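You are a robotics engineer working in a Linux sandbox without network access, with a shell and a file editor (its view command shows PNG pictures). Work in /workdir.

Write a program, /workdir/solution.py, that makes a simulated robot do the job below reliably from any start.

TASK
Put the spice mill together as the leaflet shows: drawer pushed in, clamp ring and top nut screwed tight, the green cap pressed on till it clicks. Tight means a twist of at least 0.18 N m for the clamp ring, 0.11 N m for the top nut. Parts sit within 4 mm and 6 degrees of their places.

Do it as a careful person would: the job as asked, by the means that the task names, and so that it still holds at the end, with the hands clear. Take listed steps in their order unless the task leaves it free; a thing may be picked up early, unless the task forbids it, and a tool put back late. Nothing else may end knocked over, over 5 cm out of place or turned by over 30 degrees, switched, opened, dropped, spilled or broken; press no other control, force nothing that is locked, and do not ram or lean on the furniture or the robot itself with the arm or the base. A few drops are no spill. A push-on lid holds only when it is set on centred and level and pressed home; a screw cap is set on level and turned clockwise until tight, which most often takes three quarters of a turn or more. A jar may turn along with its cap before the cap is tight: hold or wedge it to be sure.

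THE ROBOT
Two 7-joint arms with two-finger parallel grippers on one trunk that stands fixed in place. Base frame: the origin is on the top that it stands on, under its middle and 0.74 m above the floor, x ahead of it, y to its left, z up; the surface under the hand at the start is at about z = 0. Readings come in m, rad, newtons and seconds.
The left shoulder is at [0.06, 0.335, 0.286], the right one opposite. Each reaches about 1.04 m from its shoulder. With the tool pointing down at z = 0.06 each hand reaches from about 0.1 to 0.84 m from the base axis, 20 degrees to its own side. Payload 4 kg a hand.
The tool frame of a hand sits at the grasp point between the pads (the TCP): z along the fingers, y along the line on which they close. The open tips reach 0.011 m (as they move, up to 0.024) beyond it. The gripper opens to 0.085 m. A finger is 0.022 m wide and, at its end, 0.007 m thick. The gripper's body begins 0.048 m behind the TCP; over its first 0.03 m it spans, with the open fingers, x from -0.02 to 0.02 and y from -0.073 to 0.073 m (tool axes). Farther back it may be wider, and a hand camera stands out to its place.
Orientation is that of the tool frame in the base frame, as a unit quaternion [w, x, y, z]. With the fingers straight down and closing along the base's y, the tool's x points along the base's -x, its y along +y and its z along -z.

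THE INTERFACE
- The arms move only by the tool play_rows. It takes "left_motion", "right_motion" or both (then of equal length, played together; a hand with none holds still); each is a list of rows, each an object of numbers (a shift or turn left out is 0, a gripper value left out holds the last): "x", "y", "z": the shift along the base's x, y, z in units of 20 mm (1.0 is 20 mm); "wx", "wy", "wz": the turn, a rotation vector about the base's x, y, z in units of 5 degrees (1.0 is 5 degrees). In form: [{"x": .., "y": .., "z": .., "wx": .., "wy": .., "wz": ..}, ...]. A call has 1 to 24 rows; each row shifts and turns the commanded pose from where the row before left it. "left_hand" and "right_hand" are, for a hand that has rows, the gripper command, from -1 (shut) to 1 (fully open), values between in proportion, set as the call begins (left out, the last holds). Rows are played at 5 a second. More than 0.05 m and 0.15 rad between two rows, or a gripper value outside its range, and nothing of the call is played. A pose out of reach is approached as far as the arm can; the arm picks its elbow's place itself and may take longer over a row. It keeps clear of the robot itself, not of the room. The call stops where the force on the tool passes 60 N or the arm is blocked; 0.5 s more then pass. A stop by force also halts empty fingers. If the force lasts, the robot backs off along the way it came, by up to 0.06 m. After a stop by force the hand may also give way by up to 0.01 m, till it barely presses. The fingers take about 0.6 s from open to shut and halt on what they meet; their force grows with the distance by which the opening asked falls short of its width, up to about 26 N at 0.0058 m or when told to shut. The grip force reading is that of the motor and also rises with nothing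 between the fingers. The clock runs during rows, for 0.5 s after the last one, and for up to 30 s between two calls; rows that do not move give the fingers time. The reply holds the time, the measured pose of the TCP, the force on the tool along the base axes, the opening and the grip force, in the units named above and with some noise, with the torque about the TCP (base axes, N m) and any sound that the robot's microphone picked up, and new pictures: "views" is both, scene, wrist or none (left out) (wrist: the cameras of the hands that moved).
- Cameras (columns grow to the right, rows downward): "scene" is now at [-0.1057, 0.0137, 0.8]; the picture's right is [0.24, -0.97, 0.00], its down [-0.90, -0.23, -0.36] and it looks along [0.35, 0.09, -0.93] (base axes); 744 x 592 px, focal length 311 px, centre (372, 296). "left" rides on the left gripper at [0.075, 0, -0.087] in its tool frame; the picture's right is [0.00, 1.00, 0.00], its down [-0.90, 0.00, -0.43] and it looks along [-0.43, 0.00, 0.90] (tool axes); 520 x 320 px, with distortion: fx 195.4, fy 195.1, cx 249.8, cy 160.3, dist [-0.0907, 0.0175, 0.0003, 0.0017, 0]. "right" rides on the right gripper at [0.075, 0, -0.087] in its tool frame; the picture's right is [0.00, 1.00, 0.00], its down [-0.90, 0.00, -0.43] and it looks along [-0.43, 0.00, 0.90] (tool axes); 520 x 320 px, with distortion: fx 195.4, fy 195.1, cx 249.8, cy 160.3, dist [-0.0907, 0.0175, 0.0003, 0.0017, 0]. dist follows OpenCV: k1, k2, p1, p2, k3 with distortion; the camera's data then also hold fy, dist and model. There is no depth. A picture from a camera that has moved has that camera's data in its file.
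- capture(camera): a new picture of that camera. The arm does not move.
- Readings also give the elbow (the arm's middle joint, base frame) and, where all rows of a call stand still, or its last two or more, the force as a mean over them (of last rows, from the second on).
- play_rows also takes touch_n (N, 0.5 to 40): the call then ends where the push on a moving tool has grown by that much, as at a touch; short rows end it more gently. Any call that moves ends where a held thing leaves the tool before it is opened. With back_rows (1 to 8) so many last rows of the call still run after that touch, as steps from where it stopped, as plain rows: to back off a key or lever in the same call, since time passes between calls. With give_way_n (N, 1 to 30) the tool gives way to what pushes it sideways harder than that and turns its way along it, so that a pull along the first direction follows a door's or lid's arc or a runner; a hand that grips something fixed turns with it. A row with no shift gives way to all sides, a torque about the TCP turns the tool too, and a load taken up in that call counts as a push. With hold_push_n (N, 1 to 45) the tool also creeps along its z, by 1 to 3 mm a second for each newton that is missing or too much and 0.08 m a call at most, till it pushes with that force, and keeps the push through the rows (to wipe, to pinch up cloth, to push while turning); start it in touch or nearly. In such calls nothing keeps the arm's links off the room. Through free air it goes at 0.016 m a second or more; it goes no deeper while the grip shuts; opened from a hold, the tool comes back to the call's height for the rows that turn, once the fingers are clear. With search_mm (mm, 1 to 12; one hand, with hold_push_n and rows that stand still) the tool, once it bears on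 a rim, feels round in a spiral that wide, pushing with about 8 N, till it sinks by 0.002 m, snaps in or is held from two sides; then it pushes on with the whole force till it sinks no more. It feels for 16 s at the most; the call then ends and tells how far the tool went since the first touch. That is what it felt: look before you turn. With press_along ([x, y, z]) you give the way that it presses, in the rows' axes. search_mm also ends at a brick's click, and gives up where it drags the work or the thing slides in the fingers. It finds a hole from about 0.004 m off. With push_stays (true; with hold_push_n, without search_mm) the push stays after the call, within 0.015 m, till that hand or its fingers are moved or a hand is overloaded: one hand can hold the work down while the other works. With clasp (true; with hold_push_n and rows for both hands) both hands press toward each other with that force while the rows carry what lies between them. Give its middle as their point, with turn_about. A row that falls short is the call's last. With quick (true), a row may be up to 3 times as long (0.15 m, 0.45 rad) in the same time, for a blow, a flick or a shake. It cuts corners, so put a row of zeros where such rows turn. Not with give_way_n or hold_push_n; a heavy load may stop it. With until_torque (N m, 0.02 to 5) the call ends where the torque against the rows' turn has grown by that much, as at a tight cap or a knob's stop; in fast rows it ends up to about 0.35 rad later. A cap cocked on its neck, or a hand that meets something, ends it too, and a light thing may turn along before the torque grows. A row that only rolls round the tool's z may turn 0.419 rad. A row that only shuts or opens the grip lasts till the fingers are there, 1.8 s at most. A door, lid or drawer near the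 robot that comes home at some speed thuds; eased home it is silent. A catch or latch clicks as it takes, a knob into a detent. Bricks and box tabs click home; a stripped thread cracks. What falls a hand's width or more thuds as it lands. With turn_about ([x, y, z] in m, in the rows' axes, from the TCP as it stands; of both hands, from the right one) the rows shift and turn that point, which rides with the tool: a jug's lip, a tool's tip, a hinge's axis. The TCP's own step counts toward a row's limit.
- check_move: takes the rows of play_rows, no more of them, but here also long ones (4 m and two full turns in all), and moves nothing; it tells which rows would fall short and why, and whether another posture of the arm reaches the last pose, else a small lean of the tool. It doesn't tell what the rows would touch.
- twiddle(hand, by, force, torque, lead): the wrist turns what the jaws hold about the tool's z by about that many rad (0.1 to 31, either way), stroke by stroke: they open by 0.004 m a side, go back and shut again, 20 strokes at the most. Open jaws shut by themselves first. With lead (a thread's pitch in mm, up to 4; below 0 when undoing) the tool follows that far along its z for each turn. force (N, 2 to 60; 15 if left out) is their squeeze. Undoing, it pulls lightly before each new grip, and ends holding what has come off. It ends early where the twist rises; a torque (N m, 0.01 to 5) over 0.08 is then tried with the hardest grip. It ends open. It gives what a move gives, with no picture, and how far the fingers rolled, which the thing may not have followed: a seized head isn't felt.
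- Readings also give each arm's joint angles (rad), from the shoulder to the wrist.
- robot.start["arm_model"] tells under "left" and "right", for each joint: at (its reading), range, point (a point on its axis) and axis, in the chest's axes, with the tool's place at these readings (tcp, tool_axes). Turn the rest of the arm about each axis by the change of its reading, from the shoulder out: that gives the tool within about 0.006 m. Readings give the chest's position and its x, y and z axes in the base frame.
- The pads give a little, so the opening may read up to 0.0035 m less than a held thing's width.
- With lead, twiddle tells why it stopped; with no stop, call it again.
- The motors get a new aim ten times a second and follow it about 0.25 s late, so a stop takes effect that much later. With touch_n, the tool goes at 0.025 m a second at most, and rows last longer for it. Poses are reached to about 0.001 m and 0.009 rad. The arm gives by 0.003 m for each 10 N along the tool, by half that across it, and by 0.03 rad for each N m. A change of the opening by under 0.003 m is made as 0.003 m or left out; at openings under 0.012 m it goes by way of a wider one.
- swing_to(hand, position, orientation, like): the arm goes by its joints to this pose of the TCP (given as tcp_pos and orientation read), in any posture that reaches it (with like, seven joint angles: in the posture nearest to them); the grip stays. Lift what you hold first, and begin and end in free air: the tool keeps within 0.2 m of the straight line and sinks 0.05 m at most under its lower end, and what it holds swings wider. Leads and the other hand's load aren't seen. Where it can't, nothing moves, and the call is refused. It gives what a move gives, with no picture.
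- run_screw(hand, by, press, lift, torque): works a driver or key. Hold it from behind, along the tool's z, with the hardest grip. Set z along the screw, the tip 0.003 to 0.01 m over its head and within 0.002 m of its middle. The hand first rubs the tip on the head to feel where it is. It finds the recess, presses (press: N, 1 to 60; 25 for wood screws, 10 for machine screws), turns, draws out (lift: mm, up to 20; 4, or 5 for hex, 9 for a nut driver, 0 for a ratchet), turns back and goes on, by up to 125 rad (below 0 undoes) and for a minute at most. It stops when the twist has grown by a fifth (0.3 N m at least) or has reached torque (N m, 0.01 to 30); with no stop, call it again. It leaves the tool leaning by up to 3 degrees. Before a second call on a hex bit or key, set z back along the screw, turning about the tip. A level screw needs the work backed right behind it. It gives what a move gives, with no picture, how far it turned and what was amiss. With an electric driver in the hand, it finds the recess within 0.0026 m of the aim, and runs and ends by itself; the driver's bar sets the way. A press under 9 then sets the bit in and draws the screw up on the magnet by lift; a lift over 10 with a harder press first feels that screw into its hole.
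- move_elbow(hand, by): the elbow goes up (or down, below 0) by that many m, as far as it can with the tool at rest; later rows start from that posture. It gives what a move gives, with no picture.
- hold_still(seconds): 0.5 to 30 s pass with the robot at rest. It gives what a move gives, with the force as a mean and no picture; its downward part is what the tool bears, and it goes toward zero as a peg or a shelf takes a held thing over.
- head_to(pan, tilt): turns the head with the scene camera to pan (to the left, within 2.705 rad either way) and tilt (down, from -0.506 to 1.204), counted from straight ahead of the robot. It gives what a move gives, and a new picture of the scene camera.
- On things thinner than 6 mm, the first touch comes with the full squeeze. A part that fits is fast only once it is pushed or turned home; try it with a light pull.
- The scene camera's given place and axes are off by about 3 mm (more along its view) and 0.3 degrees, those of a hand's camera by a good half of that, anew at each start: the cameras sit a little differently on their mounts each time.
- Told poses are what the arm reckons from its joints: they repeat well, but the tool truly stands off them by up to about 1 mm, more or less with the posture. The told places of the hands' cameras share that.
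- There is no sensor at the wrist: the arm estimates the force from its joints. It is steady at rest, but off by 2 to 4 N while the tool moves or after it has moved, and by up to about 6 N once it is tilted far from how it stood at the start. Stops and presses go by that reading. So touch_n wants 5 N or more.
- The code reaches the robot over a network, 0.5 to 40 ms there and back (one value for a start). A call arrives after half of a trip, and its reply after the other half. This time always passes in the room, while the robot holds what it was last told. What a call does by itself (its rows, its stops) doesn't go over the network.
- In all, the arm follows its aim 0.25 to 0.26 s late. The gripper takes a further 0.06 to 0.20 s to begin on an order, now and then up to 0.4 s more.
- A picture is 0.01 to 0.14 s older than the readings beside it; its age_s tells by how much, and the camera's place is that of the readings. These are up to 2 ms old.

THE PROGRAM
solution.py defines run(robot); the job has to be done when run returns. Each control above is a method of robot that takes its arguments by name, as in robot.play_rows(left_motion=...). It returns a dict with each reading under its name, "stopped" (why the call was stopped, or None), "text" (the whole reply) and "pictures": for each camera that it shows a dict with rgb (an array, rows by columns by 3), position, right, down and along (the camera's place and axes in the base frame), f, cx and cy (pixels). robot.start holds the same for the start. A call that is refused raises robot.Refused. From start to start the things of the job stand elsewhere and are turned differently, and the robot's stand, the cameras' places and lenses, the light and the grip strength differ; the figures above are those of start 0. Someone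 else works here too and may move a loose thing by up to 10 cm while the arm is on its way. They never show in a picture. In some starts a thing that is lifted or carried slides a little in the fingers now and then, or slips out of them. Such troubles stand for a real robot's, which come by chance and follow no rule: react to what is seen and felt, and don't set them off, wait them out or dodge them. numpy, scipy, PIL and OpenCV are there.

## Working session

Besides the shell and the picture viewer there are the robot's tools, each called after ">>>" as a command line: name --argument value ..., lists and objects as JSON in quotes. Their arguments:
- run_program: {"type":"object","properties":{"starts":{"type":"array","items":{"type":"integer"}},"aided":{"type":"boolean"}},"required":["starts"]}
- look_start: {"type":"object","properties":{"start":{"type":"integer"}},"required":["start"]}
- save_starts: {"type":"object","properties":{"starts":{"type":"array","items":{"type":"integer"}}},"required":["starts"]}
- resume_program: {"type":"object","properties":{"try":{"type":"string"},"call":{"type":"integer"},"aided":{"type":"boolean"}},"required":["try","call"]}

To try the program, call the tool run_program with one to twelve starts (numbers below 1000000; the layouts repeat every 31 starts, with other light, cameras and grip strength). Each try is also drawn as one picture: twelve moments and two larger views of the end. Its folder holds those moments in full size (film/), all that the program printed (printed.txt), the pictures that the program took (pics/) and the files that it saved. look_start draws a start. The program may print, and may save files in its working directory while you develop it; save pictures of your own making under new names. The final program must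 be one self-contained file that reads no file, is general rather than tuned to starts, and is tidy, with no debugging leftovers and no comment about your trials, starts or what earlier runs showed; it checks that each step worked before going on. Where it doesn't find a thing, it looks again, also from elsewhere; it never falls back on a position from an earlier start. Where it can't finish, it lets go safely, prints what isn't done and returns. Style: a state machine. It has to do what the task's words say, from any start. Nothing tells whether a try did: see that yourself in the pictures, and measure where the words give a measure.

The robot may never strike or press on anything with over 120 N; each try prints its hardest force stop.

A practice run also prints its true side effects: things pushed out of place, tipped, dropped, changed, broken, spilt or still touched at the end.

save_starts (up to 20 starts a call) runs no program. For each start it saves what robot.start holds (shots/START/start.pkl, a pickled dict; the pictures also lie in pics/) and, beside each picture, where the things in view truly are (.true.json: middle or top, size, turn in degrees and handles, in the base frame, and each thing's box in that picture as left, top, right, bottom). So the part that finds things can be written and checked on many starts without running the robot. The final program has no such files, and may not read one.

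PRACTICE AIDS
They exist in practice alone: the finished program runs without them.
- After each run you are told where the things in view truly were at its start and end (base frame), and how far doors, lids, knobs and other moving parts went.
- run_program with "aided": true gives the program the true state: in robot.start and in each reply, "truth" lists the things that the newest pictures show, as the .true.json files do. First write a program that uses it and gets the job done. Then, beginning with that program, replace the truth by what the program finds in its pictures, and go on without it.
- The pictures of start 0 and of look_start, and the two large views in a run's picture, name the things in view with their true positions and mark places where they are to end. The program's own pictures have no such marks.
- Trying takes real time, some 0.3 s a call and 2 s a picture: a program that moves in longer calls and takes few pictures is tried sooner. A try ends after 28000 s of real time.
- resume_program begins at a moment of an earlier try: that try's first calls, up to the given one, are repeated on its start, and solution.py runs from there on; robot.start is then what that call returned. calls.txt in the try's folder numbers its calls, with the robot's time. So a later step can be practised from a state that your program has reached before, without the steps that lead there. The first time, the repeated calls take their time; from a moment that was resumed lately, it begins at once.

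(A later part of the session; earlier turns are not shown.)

```bash
cd /workdir; cat src/a_geom.py src/b_parts.py
```

```text
import functools
import itertools
from dataclasses import dataclass
from enum import Enum, auto

import cv2
import numpy as np
from scipy import ndimage
from scipy.spatial.transform import Rotation

# ----------------------------------------------------------------------------
# Geometry
# ----------------------------------------------------------------------------

MM = 1e-3
EX, EY, EZ = np.eye(3)


def unit(v):
    v = np.asarray(v, float)
    return v / (np.linalg.norm(v, axis=-1, keepdims=True) + 1e-12)


def turn(vector):
    return Rotation.from_rotvec(np.array(vector, float)).as_matrix()


def about(axis, degrees):
    return turn(unit(axis) * np.radians(degrees))


def turn_between(start, end):
    """The rotation vector that takes one orientation to another."""
    return Rotation.from_matrix(end @ start.T).as_rotvec()


def angle(a, b):
    return float(np.degrees(np.arccos(np.clip(unit(a) @ unit(b), -1, 1))))


def wrap(degrees, period=360.0):
    return (degrees + period / 2) % period - period / 2


def heading(degrees):
    return about(EZ, degrees) @ EX


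def bearing(v):
    return float(np.degrees(np.arctan2(v[1], v[0])))


def frame(z, x):
    """The orientation with this z axis whose x axis lies nearest to x."""
    z = unit(z)
    x = np.asarray(x, float) - z * (z @ x)
    if np.linalg.norm(x) < 1e-6:
        return frame(z, np.roll(z, 1) + [0.1, 0.2, 0.3])
    x = unit(x)
    return np.column_stack([x, np.cross(z, x), z])


def swung(a, b):
    """The shortest rotation that takes direction a to direction b."""
    return turn(unit(np.cross(a, b)) * np.radians(angle(a, b)))


def level(v):
    return np.asarray(v) * [1, 1, 0]


def length(v):
    return float(np.linalg.norm(v))


class Pose:
    """A place and an orientation; `a @ b` chains poses, `a(points)` maps points."""

    def __init__(self, p=(0, 0, 0), R=None):
        self.p = np.array(p, float)
        self.R = np.eye(3) if R is None else np.array(R, float)

    def __matmul__(self, other):
        return Pose(self(other.p), self.R @ other.R)

    def __call__(self, points):
        return np.asarray(points) @ self.R.T + self.p

    @property
    def inv(self):
        return Pose(-self.p @ self.R, self.R.T)

    @property
    def z(self):
        return self.R[:, 2]

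    @property
    def yaw(self):
        return bearing(self.R[:, 0])

    @property
    def tilt(self):
        return angle(self.z, EZ)

    def shifted(self, shift):
        return Pose(self.p + shift, self.R)

    def turned(self, rotation, pivot):
        return Pose(rotation @ (self.p - pivot) + pivot, rotation @ self.R)


# ----------------------------------------------------------------------------
# Solids and the edges that a camera sees of them (sizes are given in mm)
# ----------------------------------------------------------------------------


def along_line(a, b, spacing):
    n = max(1, int(round(np.linalg.norm(b - a) / spacing)))
    points = a + np.outer((np.arange(n) + 0.5) / n, b - a)
    return points, np.tile(unit(b - a), (n, 1))


class Block:
    def __init__(self, xs, ys, zs):
        self.span = np.sort(np.array([xs, ys, zs], float)) * MM
        self.middle = self.span.mean(1)
        self.half = self.span[:, 1] - self.middle
        self.corners = np.array(list(itertools.product(*self.span)))
        self.lines = [(self.corners[i], self.corners[i | bit])
                      for bit in (1, 2, 4) for i in range(8) if not i & bit]

    def distance(self, points):
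        d = np.abs(points - self.middle) - self.half
        return np.maximum(np.maximum(d[..., 0], d[..., 1]), d[..., 2])

    def creases(self, spacing):
        return [along_line(a, b, spacing) for a, b in self.lines]

    def contours(self, eye, spacing):
        return []


class Lathe:
    """A turned solid, from its anticlockwise outline of (radius, height)."""

    CELL = 0.25 * MM

    def __init__(self, outline, at=(0, 0, 0), axis=EZ):
        self.outline = np.array(outline, float) * MM
        self.pose = Pose(np.array(at) * MM, frame(axis, EX))
        self.back = self.pose.inv
        self.origin = np.array([0, self.outline[:, 1].min() - 4 * MM])
        cells = (self.outline - self.origin) / self.CELL
        size = cells.max(0).astype(int) + 17
        filled = np.zeros(size[::-1], np.uint8)
        cv2.fillPoly(filled, [np.round(cells).astype(np.int32)], 1)
        self.field = self.CELL * (ndimage.distance_transform_edt(1 - filled)
                                  - np.maximum(ndimage.distance_transform_edt(filled) - 1, 0))

    def distance(self, points):
        local = self.back(points)
        r = np.hypot(local[..., 0], local[..., 1]) / self.CELL
        z = (local[..., 2] - self.origin[1]) / self.CELL
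        j = np.clip(r + 0.5, 0, self.field.shape[1] - 1).astype(int)
        i = np.clip(z + 0.5, 0, self.field.shape[0] - 1).astype(int)
        return self.field[i, j] + self.CELL * np.maximum(np.hypot(r - j, z - i) - 1, 0)

    def creases(self, spacing):
        rings = []
        for r, z in self.outline[self.outline[:, 0] > 0]:
            a = np.linspace(0, 2 * np.pi, max(6, int(2 * np.pi * r / spacing)), endpoint=False)
            c, s = np.cos(a), np.sin(a)
            rings.append((self.pose(np.column_stack([r * c, r * s, z + 0 * a])),
                          np.column_stack([-s, c, 0 * a]) @ self.pose.R.T))
        return rings

    def contours(self, eye, spacing):
        eye = self.back(eye)
        far, towards = np.hypot(eye[0], eye[1]) + 1e-9, np.arctan2(eye[1], eye[0])
        lines = []
        for (r0, z0), (r1, z1) in zip(self.outline, np.roll(self.outline, -1, 0)):
            if z1 - z0 < 1.5 * MM:
                continue
            cosine = (r0 + (r1 - r0) / (z1 - z0) * (eye[2] - z0)) / far
            if abs(cosine) < 1:
                for a in towards + np.arccos(cosine) * np.array([-1, 1]):
                    ends = self.pose([[r * np.cos(a), r * np.sin(a), z] for r, z in ((r0, z0), (r1, z1))])
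                    lines.append(along_line(*ends, spacing))
        return lines


class Shape:
    """A rigid thing made of solids."""

    def __init__(self, *solids):
        self.solids = solids
        self.crease_cache = {}
        self.points = self.creases(4 * MM)[0]
        self.low, self.high = self.points.min(0), self.points.max(0)
        self.middle = (self.low + self.high) / 2
        self.radius = float(np.linalg.norm(self.points - self.middle, axis=1).max())

    def distance(self, points):
        return np.min([solid.distance(points) for solid in self.solids], axis=0)

    def gap(self, points, most):
        """The least distance to these points, as far as it is under `most`."""
        near = points[((points > self.low - most) & (points < self.high + most)).all(1)]
        return min(most, self.distance(near).min()) if len(near) else most

    def creases(self, spacing):
        if spacing not in self.crease_cache:
            pieces = [piece for solid in self.solids for piece in solid.creases(spacing)]
            self.crease_cache[spacing] = [np.vstack(part) for part in zip(*pieces)]
        return self.crease_cache[spacing]

    def hides(self, points, eye):
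        """Which points, in its own frame, this thing covers as seen from the eye."""
        rays = unit(eye - points)
        nearest = np.einsum('ij,ij->i', self.middle - points, rays)
        miss = np.linalg.norm(points + rays * nearest[:, None] - self.middle, axis=1)
        gone = np.maximum(nearest - self.radius, 0.6 * MM)
        hidden = np.zeros(len(points), bool)
        live = np.flatnonzero(miss < self.radius)
        steps = np.arange(8)
        stride = np.full(len(points), 0.5 * MM)
        while len(live):
            t = gone[live, None] + stride[live, None] * steps
            depth = self.distance(points[live, None] + t[..., None] * rays[live, None])
            hidden[live] = (depth < -0.2 * MM).any(1)
            gone[live] = t[:, -1] + np.maximum(depth[:, -1], stride[live])
            stride[live] = np.minimum(stride[live] * 2, 3 * MM)
            live = live[~hidden[live] & (gone[live] < nearest[live] + self.radius)]
        return hidden

    def edges(self, eye, spacing):
        """Points and tangents, in its own frame, of the edges in sight from the eye."""
        spacing = 2.0 ** (round(2 * np.log2(spacing)) / 2)
        pieces = [self.creases(spacing)] + [c for s in self.solids for c in s.contours(eye, spacing)]
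        points, tangents = (np.vstack(part) for part in zip(*pieces))
        seen = ~self.hides(points, eye)
        return points[seen], tangents[seen]


def gap_between(shape, pose, other, other_pose, most):
    relation = other_pose.inv @ pose
    middle = relation(shape.middle)
    if length(middle - np.clip(middle, other.low, other.high)) > shape.radius + most:
        return most
    return min(other.gap(relation(shape.points), most), shape.gap(relation.inv(other.points), most))


# ----------------------------------------------------------------------------
# The mill's parts, each with its origin under its axis
# ----------------------------------------------------------------------------


def ring(bore, radius, height):
    return Shape(Lathe([(bore, 0), (radius, 0), (radius, height), (bore, height)]))


BOX = Shape(Block((-64, 64), (-64, 64), (0, 8)), Block((-60, 60), (-60, 60), (52, 66)),
            Block((-54, -43.5), (-54, 54), (8, 52)), Block((43.5, 54), (-54, 54), (8, 52)),
            Block((-54, 54), (44, 54), (8, 52)),
            Lathe([(18.8, 66), (21.7, 66), (21.7, 82), (18.8, 82)]))
DRAWER = Shape(Block((-49, 49), (-40, -33.6), (0, 40)), Block((-36.5, 36.5), (-33.6, 55.7), (0, 4)),
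               Block((-41.2, -36.5), (-33.6, 60.5), (0, 36)), Block((36.5, 41.2), (-33.6, 60.5), (0, 36)),
               Block((-41.2, 41.2), (55.7, 60.5), (0, 36)),
               Lathe([(0, 0), (3.5, 0), (3.5, 10.5), (8.4, 10.5), (8.4, 19.5), (0, 19.5)], (0, -40, 21), -EY))
BURR = ring(14.2, 17.6, 22)
CLAMP = Shape(Lathe([(23, 0), (27, 0), (27, 16), (15, 16), (15, 12), (23, 12)]))
SPINDLE = Shape(Lathe([(0, 0), (2.8, 0), (2.8, 10), (11.5, 10), (11.5, 14), (7, 32), (5.5, 32), (5.5, 104),
                       (3.9, 104), (3.9, 117), (3, 117), (3, 131), (0, 131)]))
HOPPER = Shape(Lathe([(28, 0), (30.6, 0), (30.6, 6.5), (47, 37.5), (47, 46), (44.2, 46), (44.2, 37),
                      (15.3, 7.7), (15.3, 6), (28, 6)]))
LID = Shape(Lathe([(5.9, 0), (43, 0), (43, 6), (48, 6), (48, 10), (14, 10), (14, 24), (5.9, 24)]))
WASHER = ring(6.4, 11.8, 8)
CRANK = Shape(Lathe([(4.1, 0), (11.1, 0), (11.1, 11), (4.1, 11)]), Block((8, 55), (-7.1, 7.1), (0, 5.2)),
              Lathe([(0, 0), (11, 0), (11, 10), (3.4, 10), (3.4, 45.5), (0, 45.5)], (62, 0, 0)))
COLLAR = ring(3.9, 9.9, 8)
NUT = Shape(Lathe([(3, 0), (13.6, 0), (13.6, 15), (11.5, 17), (0, 17), (0, 12), (3, 12)]))
KNOB = ring(4.2, 12.9, 26)
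CAP = Shape(Lathe([(3.7, 0), (7.9, 0), (7.9, 11.5), (6.5, 13), (0, 13), (0, 9), (3.7, 9)]))
PIN = np.array([62, 0, 0]) * MM
HOLDER = ring(9, 15, 20)
BOARD = Shape(Block((-140, 140), (-420, 420), (0, 12)))
BOARD_TOP = BOARD.high[2]
LEAFLET = Shape(Block((-3, 0), (-210, 210), (0, 300)))


@dataclass(frozen=True)
class Handle:
    """A stretch of a part that the pads can take, between two heights (mm).

    It is round, or with `wall` a wall whose faces look that way (degrees).
    """
    width: float
    low: float
    high: float
    at: tuple = (0, 0)
    wall: float = None

    def point(self, height):
        return np.array([*self.at, height]) * MM


@dataclass(eq=False)
class Part:
    name: str
    shape: Shape
    handles: list
    seat: tuple = (0, 0, 0)
    round: bool = True
    reversible: bool = False
    spare_handles: int = 0
    pose: Pose = None
    fitted: bool = False

    @property
    def middle(self):
        return self.pose(self.shape.middle)

    @property
    def fitting_handles(self):
        return self.handles[:len(self.handles) - self.spare_handles]


def mill_parts():
    """The parts in the leaflet's order, each with its seat in the box's frame (mm)."""
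    rim = [Handle(2.8, 38, 46, tuple(45.6 * heading(a)[:2]), a) for a in range(0, 360, 15)]
    walls = [Handle(6.4, 31, 40, (0, -36.8), 90), Handle(4.7, 20, 36, (0, 58.1), 90),
             Handle(4.7, 20, 36, (38.8, 5), 0), Handle(4.7, 20, 36, (-38.8, 5), 0)]
    return [
        Part('box', BOX, [Handle(45, 68, 82)], round=False),
        Part('drawer', DRAWER, walls, (0, -20.4, 10), round=False, spare_handles=3),
        Part('burr ring', BURR, [Handle(36, 8, 22)], (0, 0, 66), reversible=True),
        Part('clamp ring', CLAMP, [Handle(54, 2, 16)], (0, 0, 76)),
        Part('spindle', SPINDLE, [Handle(11, 80, 104)], (0, 0, 54)),
        Part('hopper', HOPPER, rim, (0, 0, 86)),
        Part('lid', LID, [Handle(28, 12, 24)], (0, 0, 126)),
        Part('thrust washer', WASHER, [Handle(24, 1.2, 8)], (0, 0, 150), reversible=True),
        Part('crank', CRANK, [Handle(22.5, 1.5, 11, wall=90), Handle(7, 22, 46, (62, 0))], (0, 0, 158), round=False,
             spare_handles=1),
        Part('lock collar', COLLAR, [Handle(20, 1.2, 8)], (0, 0, 171), reversible=True),
        Part('top nut', NUT, [Handle(28, 1.5, 15)], (0, 0, 179)),
        Part('knob', KNOB, [Handle(26, 8, 26)], (62, 0, 168), reversible=True),
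        Part('cap', CAP, [Handle(16, 1.5, 11)], (62, 0, 195)),
    ]
```

```bash
cd /workdir; cat src/c_view.py
```

```text
# ----------------------------------------------------------------------------
# Pictures and fitting shapes to them
# ----------------------------------------------------------------------------

INDEPENDENT_EDGES = 60
GAMMA = 2.2


class View:
    """A picture with its camera's pose, and the things known to be in its way."""

    def __init__(self, picture, camera=None):
        self.light = cv2.GaussianBlur(np.asarray(picture['rgb'], np.float32) ** GAMMA, (0, 0), 0.6)
        self.rgb = self.light ** (1 / GAMMA)
        self.size = np.array(self.rgb.shape[1::-1])
        self.camera = camera or told_camera(picture)
        self.focal = np.array([picture['f'], picture.get('fy', picture['f'])])
        self.centre = np.array([picture['cx'], picture['cy']])
        self.dist = np.asarray(picture.get('dist', np.zeros(5)), float)
        self.clear = np.ones(self.rgb.shape[:2], bool)
        self.screens = []
        self.tool = None
        self.directions = None

    def pixels(self, points):
        local = (np.asarray(points) - self.camera.p) @ self.camera.R
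        depth = np.maximum(local[..., 2], 1e-4)
        x, y = np.clip(local[..., 0] / depth, -3, 3), np.clip(local[..., 1] / depth, -3, 3)
        k1, k2, p1, p2, k3 = self.dist
        r2 = x * x + y * y
        scale = 1 + r2 * (k1 + r2 * (k2 + r2 * k3))
        bent = np.stack([x * scale + 2 * p1 * x * y + p2 * (r2 + 2 * x * x),
                         y * scale + p1 * (r2 + 2 * y * y) + 2 * p2 * x * y], -1)
        return bent * self.focal + self.centre

    def mask(self, bodies):
        """Leaves out what these convex bodies, each given by its corners, cover."""
        covered = np.zeros(self.clear.shape, np.uint8)
        for corners in bodies:
            cv2.fillConvexPoly(covered, cv2.convexHull(np.round(self.pixels(corners)).astype(np.int32)), 1)
        self.clear &= cv2.dilate(covered, np.ones((3, 3), np.uint8)) == 0

    def shows(self, uv, border=2):
        inside = ((uv >= border) & (uv <= self.size - 1 - border)).all(-1)
        return inside & self.lookup(self.clear, uv)

    def lookup(self, image, uv):
        cell = np.clip(uv + 0.5, 0, self.size - 1).astype(int)
        return image[cell[..., 1], cell[..., 0]]

    @staticmethod
    def sample(image, uv):
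        uv = np.asarray(uv, np.float32)
        return cv2.remap(image, uv[..., 0], uv[..., 1], cv2.INTER_LINEAR, borderMode=cv2.BORDER_REPLICATE)

    def metres_per_pixel(self, point):
        return float(np.linalg.norm(point - self.camera.p) / self.focal[0])

    def unscreened(self, points):
        free = np.ones(len(points), bool)
        for shape, pose in self.screens:
            back = pose.inv
            free &= ~shape.hides(back(points), back(self.camera.p))
        return free

    def edges(self, shape, pose, pitch=2.5):
        """The shape's edges that this picture should show, about `pitch` pixels apart."""
        middle = pose(shape.middle)
        spacing = max(pitch * self.metres_per_pixel(middle), shape.radius / 30)
        points, tangents = shape.edges(pose.inv(self.camera.p), spacing)
        placed = pose(points)
        keep = self.shows(self.pixels(placed)) & self.unscreened(placed)
        return points[keep], tangents[keep]

    def normals(self, points, tangents):
        uv = self.pixels(points)
        run = unit(self.pixels(points + 0.1 * MM * tangents) - uv)
        return uv, np.column_stack([-run[:, 1], run[:, 0]])

    def nearest_edges(self, uv, normals, reach):
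        """For each pixel, how far along its normal the likeliest edge lies, and how clear it is."""
        offsets = np.arange(-np.ceil(2 * reach) - 1.5, np.ceil(2 * reach) + 1.6, 0.5)
        line = uv[:, None] + offsets[:, None] * normals[:, None]
        side = np.column_stack([normals[:, 1], -normals[:, 0]])[:, None]
        light = sum(self.sample(self.light, line + k * side) for k in (-1, 0, 1)) / 3
        tone = light ** (1 / GAMMA)
        slope = np.linalg.norm(light[:, 2:] - light[:, :-2], axis=2)
        contrast = np.linalg.norm(tone[:, 2:] - tone[:, :-2], axis=2) / (tone[:, 1:-1].mean(2) + 40)
        before, here, after = slope[:, :-2], slope[:, 1:-1], slope[:, 2:]
        clarity = contrast[:, 1:-1] ** 2 / (contrast[:, 1:-1] ** 2 + 0.06 ** 2)
        clarity *= (here >= before) & (here > after)
        places = offsets[2:-2] + 0.25 * (after - before) / np.maximum(2 * here - before - after, 1e-6)
        best = np.argmax(clarity * np.exp(-0.5 * (offsets[2:-2] / reach) ** 2), axis=1)
        rows = np.arange(len(uv))
        return np.where(clarity[rows, best] > 0, places[rows, best], 0), clarity[rows, best]

    def agreement(self, uv, normals):
        """How well the picture's gradients line up with these normals, from -1 to 1."""
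        if self.directions is None:
            gx, gy = (cv2.Sobel(self.rgb, cv2.CV_32F, *d, scale=1 / 8) for d in ((1, 0), (0, 1)))
            xx, yy, xy = (gx * gx).sum(2), (gy * gy).sum(2), (gx * gy).sum(2)
            norm = xx + yy + (0.05 * (self.rgb.mean(2) + 40)) ** 2
            self.directions = np.dstack([xx - yy, 2 * xy]) * (self.clear / norm)[..., None]
        found = self.lookup(self.directions, uv)
        nx, ny = normals[..., 0], normals[..., 1]
        return found[..., 0] * (nx * nx - ny * ny) + found[..., 1] * 2 * nx * ny


def told_camera(picture):
    axes = np.column_stack([picture['right'], picture['down'], picture['along']])
    return Pose(picture['position'], Rotation.from_matrix(axes).as_matrix())


def freedom(shift, degrees, axes=None):
    """How far a fit may stray: mm along and degrees about each of these axes."""
    axes = np.eye(3) if axes is None else axes
    spread = np.concatenate([np.broadcast_to(shift, 3) * MM, np.radians(np.broadcast_to(degrees, 3))])
    return np.kron(np.eye(2), axes.T) / spread[:, None]


@dataclass
class Fit:
    pose: Pose
    support: float = 0.0
    samples: int = 0


def fit_shape(shape, guess, views, prior, reaches=(3, 2, 1.2, 0.8), carriers=None):
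    """Pulls a shape's edges onto those in the views, held back by the prior.

    With carriers, the pose is counted from each view's own carrier (the hand that holds the thing).
    """
    pose, support, count = guess, 0.0, 0
    carriers = carriers or [Pose()] * len(views)
    for stage, reach in enumerate(reaches):
        if stage % 2 == 0:
            edges = [view.edges(shape, carrier @ pose) for view, carrier in zip(views, carriers)]
        middle = pose(shape.middle)
        rows, gaps, weights, shares = [], [], [], []
        for view, carrier, (points, tangents) in zip(views, carriers, edges):
            if len(points) < 4:
                continue
            placed = carrier(pose(points))
            uv, normals = view.normals(placed, tangents @ (carrier.R @ pose.R).T)
            gap, clarity = view.nearest_edges(uv, normals, reach)
            pull = np.column_stack([((view.pixels(placed + 0.1 * MM * axis) - uv) * normals).sum(1)
                                    for axis in carrier.R.T]) / (0.1 * MM)
            rows.append(np.hstack([pull, np.cross(pose(points) - middle, pull)]))
            gaps.append(gap)
            weights.append(clarity)
            shares.append(np.full(len(gap), min(1, INDEPENDENT_EDGES / len(gap))))
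        if not rows:
            return Fit(guess)
        rows, gaps, weights = np.vstack(rows), np.concatenate(gaps), np.concatenate(weights)
        strayed = np.concatenate([middle - guess(shape.middle), turn_between(guess.R, pose.R)])
        step = np.zeros(6)
        for _ in range(4):
            trust = np.concatenate(shares) * weights / (1 + ((gaps - rows @ step) / (0.6 * reach)) ** 2) ** 2
            step = np.linalg.solve(rows.T @ (rows * trust[:, None]) + prior.T @ prior,
                                   rows.T @ (trust * gaps) - prior.T @ prior @ strayed)
        pose = pose.turned(turn(step[3:]), middle).shifted(step[:3])
        support, count = float(np.mean(weights * np.exp(-0.5 * ((gaps - rows @ step) / 0.7) ** 2))), len(gaps)
    return Fit(pose, support, count)


def grid(step, *reaches):
    """Shifts (m) on a grid of this step that reaches so many mm either way along each axis."""
    return np.array(list(itertools.product(*(np.arange(-(r // step), r // step + 0.5) * step for r in reaches)))) * MM


def sweep(shape, view, pose, shifts):
    """How well the picture's edges agree with a shape's at each of these shifts from a pose."""
    middle = pose(shape.middle)
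    points, tangents = shape.edges(pose.inv(view.camera.p), max(3 * view.metres_per_pixel(middle), shape.radius / 12))
    placed = pose(points)
    normals = view.normals(placed, tangents @ pose.R.T)[1]
    uv = view.pixels(placed + shifts[:, None])
    seen = view.shows(uv) & view.unscreened(placed)
    return (view.agreement(uv, normals) * seen).sum(1) / (seen.sum(1) + 0.25 * len(points))


def find_shape(shape, view, poses, shifts, prior, carrier=Pose(), tries=4):
    """Sweeps a shape over all these poses and shifts, and gives the best fit from the likeliest of them."""
    scores = np.array([sweep(shape, view, carrier @ pose, shifts @ carrier.R.T) for pose in poses])
    fits = []
    for _ in range(tries):
        i, j = np.unravel_index(np.argmax(scores), scores.shape)
        fits.append(fit_shape(shape, poses[i].shifted(shifts[j]), [view], prior, (2, 1.5, 1.2, 0.8), [carrier]))
        scores[max(0, i - 1):i + 2, np.linalg.norm(shifts - shifts[j], axis=1) < 2.5 * MM] = -np.inf
    return max(fits, key=lambda fit: fit.support * fit.samples / (fit.samples + 15))
```

```bash
cd /workdir; cat src/e_arm.py src/f_plan.py
```

```text
# ----------------------------------------------------------------------------
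# The arms
# ----------------------------------------------------------------------------

UPPER_ARM, FOREARM, WRIST_TO_TCP = 0.421, 0.314, 0.3095
WIDEST = 0.085
MOUNT = Pose([0.075, 0, -0.087], frame([-0.43, 0, 0.9], EY))


def tip_reach(opening):
    """How far the fingertips stand beyond the TCP at this opening."""
    return np.sqrt(0.05715 ** 2 - (opening / 2 - 0.0055) ** 2) - 0.0326


@functools.lru_cache(maxsize=None)
def gripper_shape(millimetres):
    half, tip = millimetres / 2, tip_reach(millimetres * MM) / MM
    blocks = [Block((-22, 22), (-38, 38), (-90, -56)), Block((-42, 42), (-42, 42), (-330, -92)),
              Block((42, 92), (-16, 16), (-112, -73))]
    for side in (1, -1):
        blocks += [Block((-11, 11), (side * half, side * (half + 7)), (tip - 37.5, tip)),
                   Block((-9, 9), (side * (half + 7), side * (half + 14)), (tip - 38, tip - 5)),
                   Block((-20, 20), (side * (half / 2 + 5), side * (half + 31)), (-50, tip - 38)),
                   Block((-20, 20), (side * 8, side * max(half + 31, 62)), (-92, -50))]
    return Shape(*blocks)


def gripper(opening):
    """The hand with its wrist and camera, in the tool's frame."""
    return gripper_shape(int(round(min(opening, WIDEST) / MM)))


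class Hand:
    """One arm: its latest readings, the pose that it was told, and what it can reach."""

    def __init__(self, name, start):
        self.name = name
        self.side = 1 if name == 'left' else -1
        self.shoulder = np.add(start['arm_model'][name]['point'][1], start['chest position'])
        self.mount = MOUNT
        self.load = None
        self.read(start)
        self.aim, self.sure = self.pose, True

    def read(self, reply):
        w, x, y, z = reply[self.name + '_orientation']
        self.pose = Pose(reply[self.name + '_tcp_pos'], Rotation.from_quat([x, y, z, w]).as_matrix())
        self.force = np.array(reply[self.name + '_contact_force'])
        self.moment = np.array(reply[self.name + '_moment'])
        self.opening = reply[self.name + '_opening']
        self.joints = np.array(reply[self.name + '_joint angles'])
        self.elbow = np.array(reply[self.name + '_elbow'])

    def posture(self, p, z):
        """Elbow, wrist and the elbow's axis for a tool at p pointing along z, with the elbow up."""
        wrist = p - WRIST_TO_TCP * z
        span = np.linalg.norm(wrist - self.shoulder)
        out = (wrist - self.shoulder) / span
        hinge = unit(np.cross(EZ, out))
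        run = (UPPER_ARM ** 2 - FOREARM ** 2 + span ** 2) / (2 * span)
        rise = np.sqrt(max(UPPER_ARM ** 2 - run ** 2, 0))
        return self.shoulder + run * out + rise * np.cross(out, hinge), wrist, hinge

    def unrolled(self, p, z):
        """The tool's orientation with the wrist in the middle of its roll."""
        elbow, wrist, hinge = self.posture(p, z)
        y = -swung(wrist - elbow, z) @ hinge
        return np.column_stack([np.cross(y, z), y, z])

    def roll(self, pose):
        return bearing(self.unrolled(pose.p, pose.z).T @ pose.R[:, 0])

    def plain_joints(self, pose):
        """About the joint angles that reach a pose with the elbow up."""
        elbow, wrist, hinge = self.posture(pose.p, pose.z)
        upper, fore = elbow - self.shoulder, wrist - elbow
        return np.radians([-self.side * bearing(wrist - self.shoulder), 90 - bearing([upper @ np.cross(hinge, EZ), upper[2]]),
                           0, angle(upper, fore), 0, angle(fore, pose.z), self.side * self.roll(pose)])

    def strain(self, pose, roll=True):
        """How near a pose is to the arm's limits: 0 is easy, over 1 is out of reach."""
        elbow, wrist, hinge = self.posture(pose.p, pose.z)
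        span = np.linalg.norm(wrist - self.shoulder)
        outward = wrist - self.shoulder
        if np.hypot(*outward[:2]) < 0.12 or abs(bearing(outward)) > 125:
            return 2.0
        return max(0.0, (0.30 - span) / 0.047, (span - 0.64) / 0.07,
                   (angle(wrist - elbow, pose.z) - 90) / 20, (abs(self.roll(pose)) - 100) / 42 if roll else 0)

    def straight(self, start, end, stride=0.045, sweep=0.14):
        """Poses on the straight way from start to end, one for each row."""
        spin = turn_between(start.R, end.R)
        n = int(np.ceil(max(np.linalg.norm(end.p - start.p) / stride, np.linalg.norm(spin) / sweep, 1e-3)))
        return [Pose(start.p + (end.p - start.p) * k / n, turn(spin * k / n) @ start.R) for k in range(1, n + 1)]

    def across(self, start, end):
        """Poses from start to end that go round the shoulder and keep the wrist within its roll."""
        joint = self.side * np.degrees(self.joints[6])
        first = self.roll(start)
        if abs(first) > 145:
            first = joint + wrap(first - joint)
        last = self.roll(end)
        lean = turn_between(np.eye(3), swung(start.z, end.z))
        gaps = [np.hypot(*(pose.p - WRIST_TO_TCP * pose.z - self.shoulder)[:2]) for pose in (start, end)]

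        def at(s):
            z = turn(lean * s) @ start.z
            p = start.p + (end.p - start.p) * s
            outward = (p - WRIST_TO_TCP * z - self.shoulder) * [1, 1, 0]
            p = p + unit(outward) * max(0.0, min(*gaps, 0.27) - np.linalg.norm(outward))
            return Pose(p, self.unrolled(p, z) @ about(EZ, first + (last - first) * s))

        for n in itertools.count(len(self.straight(start, end))):
            way = [start] + [at(k / n) for k in range(1, n + 1)]
            if all(np.linalg.norm(b.p - a.p) < 0.048 and np.linalg.norm(turn_between(a.R, b.R)) < 0.147
                   for a, b in zip(way, way[1:])):
                return way[1:]


class Rig:
    """The robot's two arms and its cameras."""

    def __init__(self, robot):
        self.robot = robot
        self.left, self.right = self.hands = Hand('left', robot.start), Hand('right', robot.start)
        self.reply = robot.start

    def other(self, hand):
        return self.right if hand is self.left else self.left

    def take(self, reply):
        self.reply = reply
        for hand in self.hands:
            hand.read(reply)
        return reply

    def play(self, ways, grips=None, **options):
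        """Takes each hand through its list of poses; gives the reason if it was stopped."""
        count = max(len(way) for way in ways.values())
        for first in range(0, count, 24):
            call = dict(options)
            for hand, way in ways.items():
                rows = []
                for k in range(first, min(first + 24, count)):
                    pose = way[min(k, len(way) - 1)]
                    step = np.concatenate([(pose.p - hand.aim.p) / 0.02,
                                           turn_between(hand.aim.R, pose.R) / np.radians(5)])
                    rows.append(dict(zip(('x', 'y', 'z', 'wx', 'wy', 'wz'), np.round(step, 6).tolist())))
                    hand.aim = pose
                call[hand.name + '_motion'] = rows
                if grips and grips.get(hand) is not None and first == 0:
                    call[hand.name + '_hand'] = float(np.clip(2 * grips[hand] / WIDEST - 1, -1, 1))
            reply = self.take(self.robot.play_rows(**call))
            stopped = reply['stopped'] or ('a pose was out of reach' if 'out of reach' in reply['text'] else None)
            yielding = 'hold_push_n' in options or 'give_way_n' in options
            for hand in ways:
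                if stopped or yielding:
                    hand.aim, hand.sure = hand.pose, False
            if stopped:
                return stopped
        return None

    def move(self, hand, pose, grip=None, stride=0.045, sweep=0.14, **options):
        return self.play({hand: hand.straight(hand.aim, pose, stride, sweep)}, {hand: grip}, **options)

    def touch(self, hand, goal, force, stride=0.005):
        """Goes straight toward the goal till the push grows by this force; gives the reason of any other stop."""
        start, way = hand.aim, unit(goal.p - hand.aim.p)
        stopped = self.move(hand, goal, stride=stride, touch_n=force)
        if stopped and 'as much as was asked' in stopped:
            hand.aim = Pose(start.p + way * (way @ (hand.pose.p - start.p)), goal.R)
            return None
        return stopped

    def swing(self, hand, pose):
        x, y, z, w = Rotation.from_matrix(pose.R).as_quat()
        reply = self.take(self.robot.swing_to(hand=hand.name, position=pose.p.tolist(), orientation=[w, x, y, z],
                                              like=hand.plain_joints(pose).tolist()))
        hand.aim, hand.sure = (hand.pose, False) if reply['stopped'] else (pose, True)
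        return reply['stopped']

    def twiddle(self, hand, **options):
        reply = self.take(self.robot.twiddle(hand=hand.name, **options))
        hand.aim, hand.sure = hand.pose, False
        return reply

    def grip(self, hand, opening):
        return self.play({hand: [hand.aim]}, {hand: opening})

    def look(self, hand):
        """A picture from the hand's camera, with the hand's own fingers masked."""
        picture = self.take(self.robot.play_rows(**{hand.name + '_motion': [{}]}, views='wrist'))['pictures'][hand.name]
        tool = Pose(hand.pose.p, told_camera(picture).R @ MOUNT.R.T)
        view = View(picture, tool @ hand.mount)
        view.tool = tool
        view.mask([tool(block.corners) for block in gripper(hand.opening).solids if block.span[2, 1] > -0.065])
        return view


# ----------------------------------------------------------------------------
# What stands where, and planning grasps and ways between it
# ----------------------------------------------------------------------------

POST = Shape(Lathe([(0, 0), (62, 0), (62, 420), (0, 420)]))
MILL_ROOM = Shape(Lathe([(0, -20), (105, -20), (105, 60), (0, 60)]))
DRAWER_ROOM = Shape(Block((-62, 62), (-205, -60), (-20, 60)))
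ROLLING_HAND = Shape(Lathe([(0, 0), (38, 0), (38, 36), (57, 36), (57, 70), (68, 70), (68, 94), (96, 94), (96, 138),
                            (60, 138), (60, 340), (0, 340)]))
CRUISE = 0.075
DRAWER_OUT, DRAWER_LEFT = 0.112, 0.03
PITCHES = range(-165, 181, 15)


class Mishap(Exception):
    """A step did not go as it should."""


class World:
    """The board, the leaflet and the parts, as last seen."""

    def __init__(self, rig):
        self.rig = rig
        self.parts = {part.name: part for part in mill_parts()}
        self.box = self.parts['box']
        self.board = None
        self.reserved = []
        self.fixtures = {'post': (POST, Pose())}
        for hand in rig.hands:
            self.fixtures[hand.name + ' arm'] = (POST, Pose(level(hand.shoulder)))

    def seat(self, part):
        return self.box.pose @ Pose(np.array(part.seat) * MM)

    def inside_board(self, points):
        """How far these points lie inside the board's outline."""
        return (BOARD.high[:2] - np.abs(self.board.inv(points)[..., :2])).min(-1)

    def ground(self, points, margin=0.0):
        return np.where(self.inside_board(points) > -margin, BOARD_TOP, 0.0)

    def standing(self, without=()):
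        held = [hand.load.part for hand in self.rig.hands if hand.load]
        return [(part.shape, part.pose) for part in self.parts.values()
                if part.pose and part not in without and part not in held]

    def obstacles(self, hand=None, without=()):
        things = self.standing(without) + list(self.fixtures.values())
        if hand:
            other = self.rig.other(hand)
            things.append((gripper(other.opening), other.pose))
        return things

    def room(self, shape, pose, things, most=0.02):
        """The gap between a shape and the nearest of these things, as far as it is under `most`."""
        return min([most] + [gap_between(shape, pose, *thing, most) for thing in things])

    def headroom(self, shape, pose):
        points = pose(shape.points)
        return float((points[:, 2] - self.ground(points, 2 * MM)).min())

    def way_room(self, hand, way, opening, without=()):
        things = self.obstacles(hand, without)
        bodies = [(gripper(opening), Pose())] + ([(hand.load.part.shape, hand.load.hold)] if hand.load else [])
        return min(min(self.room(shape, tool @ hold, things), self.headroom(shape, tool @ hold))
                   for tool in way for shape, hold in bodies)

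    def route(self, hand, goal, opening):
        """The lowest way to the goal that keeps clear of everything, or None."""
        start = hand.aim
        bodies = [(gripper(opening), Pose())] + ([(hand.load.part.shape, hand.load.hold)] if hand.load else [])
        wanted = min(0.015, 0.7 * self.way_room(hand, [start, goal], opening))
        floor = max(start.p[2], goal.p[2]) if length(goal.p - start.p) < 0.1 else max(
            tool.p[2] + CRUISE - (tool @ hold)(shape.points)[:, 2].min()
            for tool in (start, goal) for shape, hold in bodies)
        ways = []
        for height in [min(floor, start.p[2], goal.p[2])] * (length(goal.p - start.p) < 0.1) + [
                floor + 0.04 * k for k in range(10)]:
            up, over = (tool.shifted(EZ * max(0.0, height - tool.p[2])) for tool in (start, goal))
            way = hand.across(up, over)
            if up.p[2] > start.p[2] + MM:
                way = hand.straight(start, up) + [up] + way
            if over.p[2] > goal.p[2] + MM:
                way = way + [over] + hand.straight(over, goal)
            halves = [Pose((a.p + b.p) / 2, b.R) for a, b in zip([start] + way, way)]
            if self.way_room(hand, way + halves, opening) >= wanted:
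                ways.append((max(hand.strain(tool, roll=False) for tool in way), len(ways), way))
                if ways[-1][0] < 1:
                    break
        return min(ways)[2] if ways else None

    def free_spots(self, part, count):
        """Flat places within easy reach of both hands where there is most room around a part."""
        spots = np.array([self.board([x, y, 0]) for x in np.arange(-0.26, 0.13, 0.02)
                          for y in np.arange(-0.4, 0.41, 0.02)])
        spots[:, 2] = self.ground(spots)
        spread = np.hypot(*(part.shape.high - part.shape.low)[:2]) / 2
        spots = spots[np.abs(self.inside_board(spots)) > spread + 0.01]
        room = np.full(len(spots), 0.07 + spread)
        for shape, pose in self.obstacles(without=[part]) + self.reserved:
            outline = pose(shape.points[::3])[:, :2]
            room = np.minimum(room, np.linalg.norm(spots[:, None, :2] - outline, axis=2).min(1))
            room[shape.distance(pose.inv(spots + 5 * MM * EZ)) < 0] = 0
        awkward = np.array([sum(max(0, hand.strain(Pose(spot + 0.02 * EZ, frame(-EZ, EX)), roll=False) - 0.5)
                                for hand in self.rig.hands) for spot in spots])
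        merit = room - 0.02 * np.minimum(awkward, 3) + 2 * spots[:, 2] - 0.03 * np.linalg.norm(spots - part.middle, axis=1)
        chosen = []
        for spot in spots[np.argsort(-merit)]:
            if len(chosen) < count and all(length(spot - other) > 0.05 for other in chosen):
                chosen.append(spot)
        return chosen


@dataclass(eq=False)
class Grasp:
    """A way to hold a part: `hold` is the part's pose in the tool's frame."""
    part: Part
    handle: Handle
    hand: Hand
    hold: Pose
    pitch: float
    opening: float = WIDEST

    @property
    def width(self):
        return self.handle.width * MM

    def tool(self, pose):
        """The tool's pose when the part has this one."""
        return pose @ self.hold.inv


def tool_axes(part, handle, pitches):
    """Orientations of the tool, in the part's frame, that close across a handle."""
    first = bearing(part.pose.R.T @ np.cross(EZ, part.pose.z)) if part.pose.tilt > 3 else 0
    for side in first + np.arange(0, 360, 15) if handle.wall is None else (handle.wall, handle.wall + 180):
        closing = heading(side)
        for pitch in pitches:
            z = about(closing, pitch) @ -EZ
            R = np.column_stack([np.cross(closing, z), closing, z])
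            if abs((part.pose.R @ closing)[2]) < 0.45 and angle(part.pose.R @ z, -EZ) < 68:
                yield R, pitch


def holds(handle, R, pitch):
    """Poses of the part in a tool so turned, the firmest first."""
    tip = tip_reach(handle.width * MM)
    if pitch == 0:
        return [Pose(handle.point(handle.low + rise) - R[:, 2] * tip, R).inv for rise in (0, 1.5, 3)]
    line = np.array([handle.point(h) for h in np.linspace(handle.low - 1, handle.high, 12)])
    options = []
    for height, depth, aside in itertools.product(np.linspace(handle.low + 2, handle.high - 2, 4),
                                                  (2, 4, 7), (0, -4, 4, -7, 7)):
        hold = Pose(handle.point(height) - R @ [aside * MM, 0, tip - depth * MM], R).inv
        inside = hold(line)
        cover = np.clip(np.minimum(11 * MM - np.abs(inside[:, 0]), tip - inside[:, 2]), 0, 3 * MM).mean()
        options.append((-cover + 0.01 * MM * abs(aside), len(options), hold))
    return [hold for cover, _, hold in sorted(options) if cover < -1.2 * MM]


class Planner:
    """Chooses the hand and the grasp for taking a part from where it is to one of several poses."""

    APPROACH = 0.045

    def __init__(self, world):
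        self.world = world

    def ease(self, hand, tool):
        """The cost of reaching for this pose; infinite where the arm cannot."""
        strain = max(hand.strain(tool), hand.strain(tool.shifted(-self.APPROACH * tool.z)))
        return strain + length(level(tool.p - hand.shoulder)) if strain < 1 else np.inf

    def pads_clear(self, grasp, pose):
        tip, half = tip_reach(grasp.width), grasp.width / 2
        corners = grasp.tool(pose)(list(itertools.product(
            (-0.011, 0.011), (-half - 0.01, -half, half, half + 0.01), (tip, tip - 0.03))))
        return (corners[:, 2] - self.world.ground(corners, 2 * MM)).min() > 0.6 * MM

    def room(self, grasp, pose):
        """The least gap round the open hand on its way in to a part with this pose."""
        world, tool, shape = self.world, grasp.tool(pose), gripper(grasp.opening)
        if world.headroom(shape, tool) < 0 or gap_between(shape, tool, grasp.part.shape, pose, MM) < 0:
            return -1.0
        things = world.obstacles(without=[grasp.part])
        return min(world.room(shape, tool.shifted(-back * tool.z), things) for back in (0, 0.02, self.APPROACH))

    def options(self, part, handles, pitches, hands):
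        found = []
        for handle in handles:
            for R, pitch in tool_axes(part, handle, pitches):
                poses = holds(handle, R, pitch)
                for hand in hands if poses else ():
                    tool = part.pose @ poses[0].inv
                    cost = self.ease(hand, tool) + angle(tool.z, -EZ) / 60
                    if np.isfinite(cost):
                        found.append((cost, [Grasp(part, handle, hand, hold, pitch) for hold in poses]))
        return sorted(found, key=lambda option: option[0])

    def choose(self, part, handles, pitches, goals=None, hands=None, dislike=None):
        """The best grasp and where it takes the part; `goals(grasp)` lists the poses that would do."""
        best = (np.inf, None, None)
        for cost, grasps in self.options(part, handles, pitches, hands or self.world.rig.hands):
            if cost >= best[0]:
                break
            cost += dislike(grasps[0]) if dislike else 0
            grasps = [grasp for grasp in grasps if self.pads_clear(grasp, part.pose)]
            if cost >= best[0] or not grasps:
                continue
            cost += self.crowding(grasps[0], part.pose)
            if goals is None:
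                best = min(best, (cost, grasps[0], None), key=lambda option: option[0])
                continue
            ends = [(cost + extra + self.ease(grasps[0].hand, grasps[0].tool(goal)), goal)
                    for extra, goal in goals(grasps[0])] if cost < best[0] else []
            for total, goal in sorted(ends, key=lambda end: end[0])[:6]:
                grasp = next((grasp for grasp in grasps if self.pads_clear(grasp, goal)), None)
                if grasp and total < best[0]:
                    grasp.opening = grasps[0].opening
                    total += self.tightness(self.room(grasp, goal)) + (
                        0 if grasp is grasps[0] else self.tightness(self.room(grasp, part.pose)))
                    best = min(best, (total, grasp, goal), key=lambda option: option[0])
        return best[1:]

    def crowding(self, grasp, pose):
        """Sets how wide the hand opens for a grasp, and gives the cost of the things around it."""
        costs = []
        for spare, cost in ((14 * MM, 0), (7 * MM, 0.4)):
            grasp.opening = min(WIDEST, grasp.width + spare)
            costs.append((cost + self.tightness(self.room(grasp, pose)), grasp.opening))
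            if costs[-1][0] < 0.4:
                break
        cost, grasp.opening = min(costs)
        return cost

    @staticmethod
    def tightness(room):
        return np.inf if room < 1.5 * MM else 2 * max(0.0, 1 - room / 0.012) ** 2

    def site(self):
        """Where to build the mill, and the parts that have to be cleared from there."""
        world, box = self.world, self.world.box
        drawer = world.parts['drawer']
        sites = [(0.6, Pose(world.board([x, y, BOARD_TOP]), about(EZ, yaw)))
                 for x in np.arange(-0.07, 0.071, 0.02) for y in np.arange(-0.34, 0.341, 0.02)
                 for yaw in range(0, 360, 15) if abs(world.board([x, y, 0])[1]) < 0.16]
        if box.pose.tilt < 1 and world.inside_board(box.pose(BOX.solids[0].corners)).min() > -0.01:
            sites.append((0, box.pose))
        loose = [part for part in world.parts.values() if part is not box and part.pose]
        outlines = [(part, part.pose(part.shape.points[::4])) for part in loose]
        outlines += [(None, pose(shape.points[::4])) for shape, pose in world.fixtures.values()]
        outlines = [(part, points[points[:, 2] < 0.15]) for part, points in outlines]
        ranked = []
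        for cost, site in sites:
            cost += 3 * length(level(site.p) - [0.32, 0, 0]) + length(site.p - box.pose.p)
            blockers = []
            for part, points in outlines:
                local = level(site.inv(points))
                gap = np.hypot(local[:, 0], local[:, 1]).min() - MILL_ROOM.high[0]
                if part is not drawer:
                    gap = min(gap, DRAWER_ROOM.distance(local).min())
                cost += 0.3 * np.clip(1 - gap / 0.04, 0, 1)
                if gap < 0:
                    cost += np.inf if part is None or part.name == 'spindle' else 1
                    blockers.append(part)
            ranked.append((cost, len(ranked), site, blockers))
        for cost, _, site, blockers in sorted(ranked):
            if np.isfinite(cost) and self.workable(site):
                return site, blockers
        raise Mishap('there is no place to build the mill')

    def workable(self, site):
        """Whether both hands can work over a box standing here, and the left or right one at its drawer."""
        hands, drawer = self.world.rig.hands, self.world.parts['drawer']
        if any(hand.strain(Pose(site(height * EZ), frame(-EZ, EX)), roll=False) > 0.4
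               for hand in hands for height in (0.08, 0.3)):
            return False
        front = drawer.handles[0].point(10) + np.array(drawer.seat) * MM
        hand = min(hands, key=lambda hand: length(hand.shoulder - drawer.middle))
        tools = [[site @ Pose(front - out * EY, frame(-EZ, side * EX)) for out in (DRAWER_OUT, 0)] for side in (1, -1)]
        return all(hand.strain(tool, roll=False) < 0.6 for tool in tools[0]) and all(
            self.world.room(gripper(0.02), pair[0], self.world.fixtures.values()) > 0.015 for pair in tools)

    def crank_stop(self, hand):
        """A pose in which the shut fingers stand in the crank's way, clear of the hand that turns the nut."""
        world, crank = self.world, self.world.parts['crank']
        axis = world.seat(crank).p + 7 * MM * EZ
        tip, shape = tip_reach(0), gripper(0)
        options = []
        for ahead, slope, skew, roll in itertools.product(range(35, 326, 15), (10, 20, 30, 40), (0, 30, -30),
                                                          (0, 45, -45, 90, -90)):
            side = crank.pose.yaw - ahead
            z = -heading(side + skew) * np.cos(np.radians(slope)) - EZ * np.sin(np.radians(slope))
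            p = axis + PIN[0] * heading(side) - (tip - 10 * MM) * z
            tool = Pose(p, frame(z, EZ) @ about(EZ, roll))
            strain = max(hand.strain(tool.shifted(-back * z)) for back in (0, self.APPROACH))
            options.append((strain + abs(skew) / 100 + abs(roll) / 300 + ahead / 1000, len(options), strain, tool))
        things = world.obstacles() + [(ROLLING_HAND, world.seat(world.parts['top nut']))]
        for _, _, strain, tool in sorted(options):
            if strain < 1 and min(world.room(shape, tool.shifted(-back * tool.z), things)
                                  for back in (0, self.APPROACH)) > 0.009:
                return tool
        raise Mishap('the %s hand cannot reach the crank' % hand.name)
```

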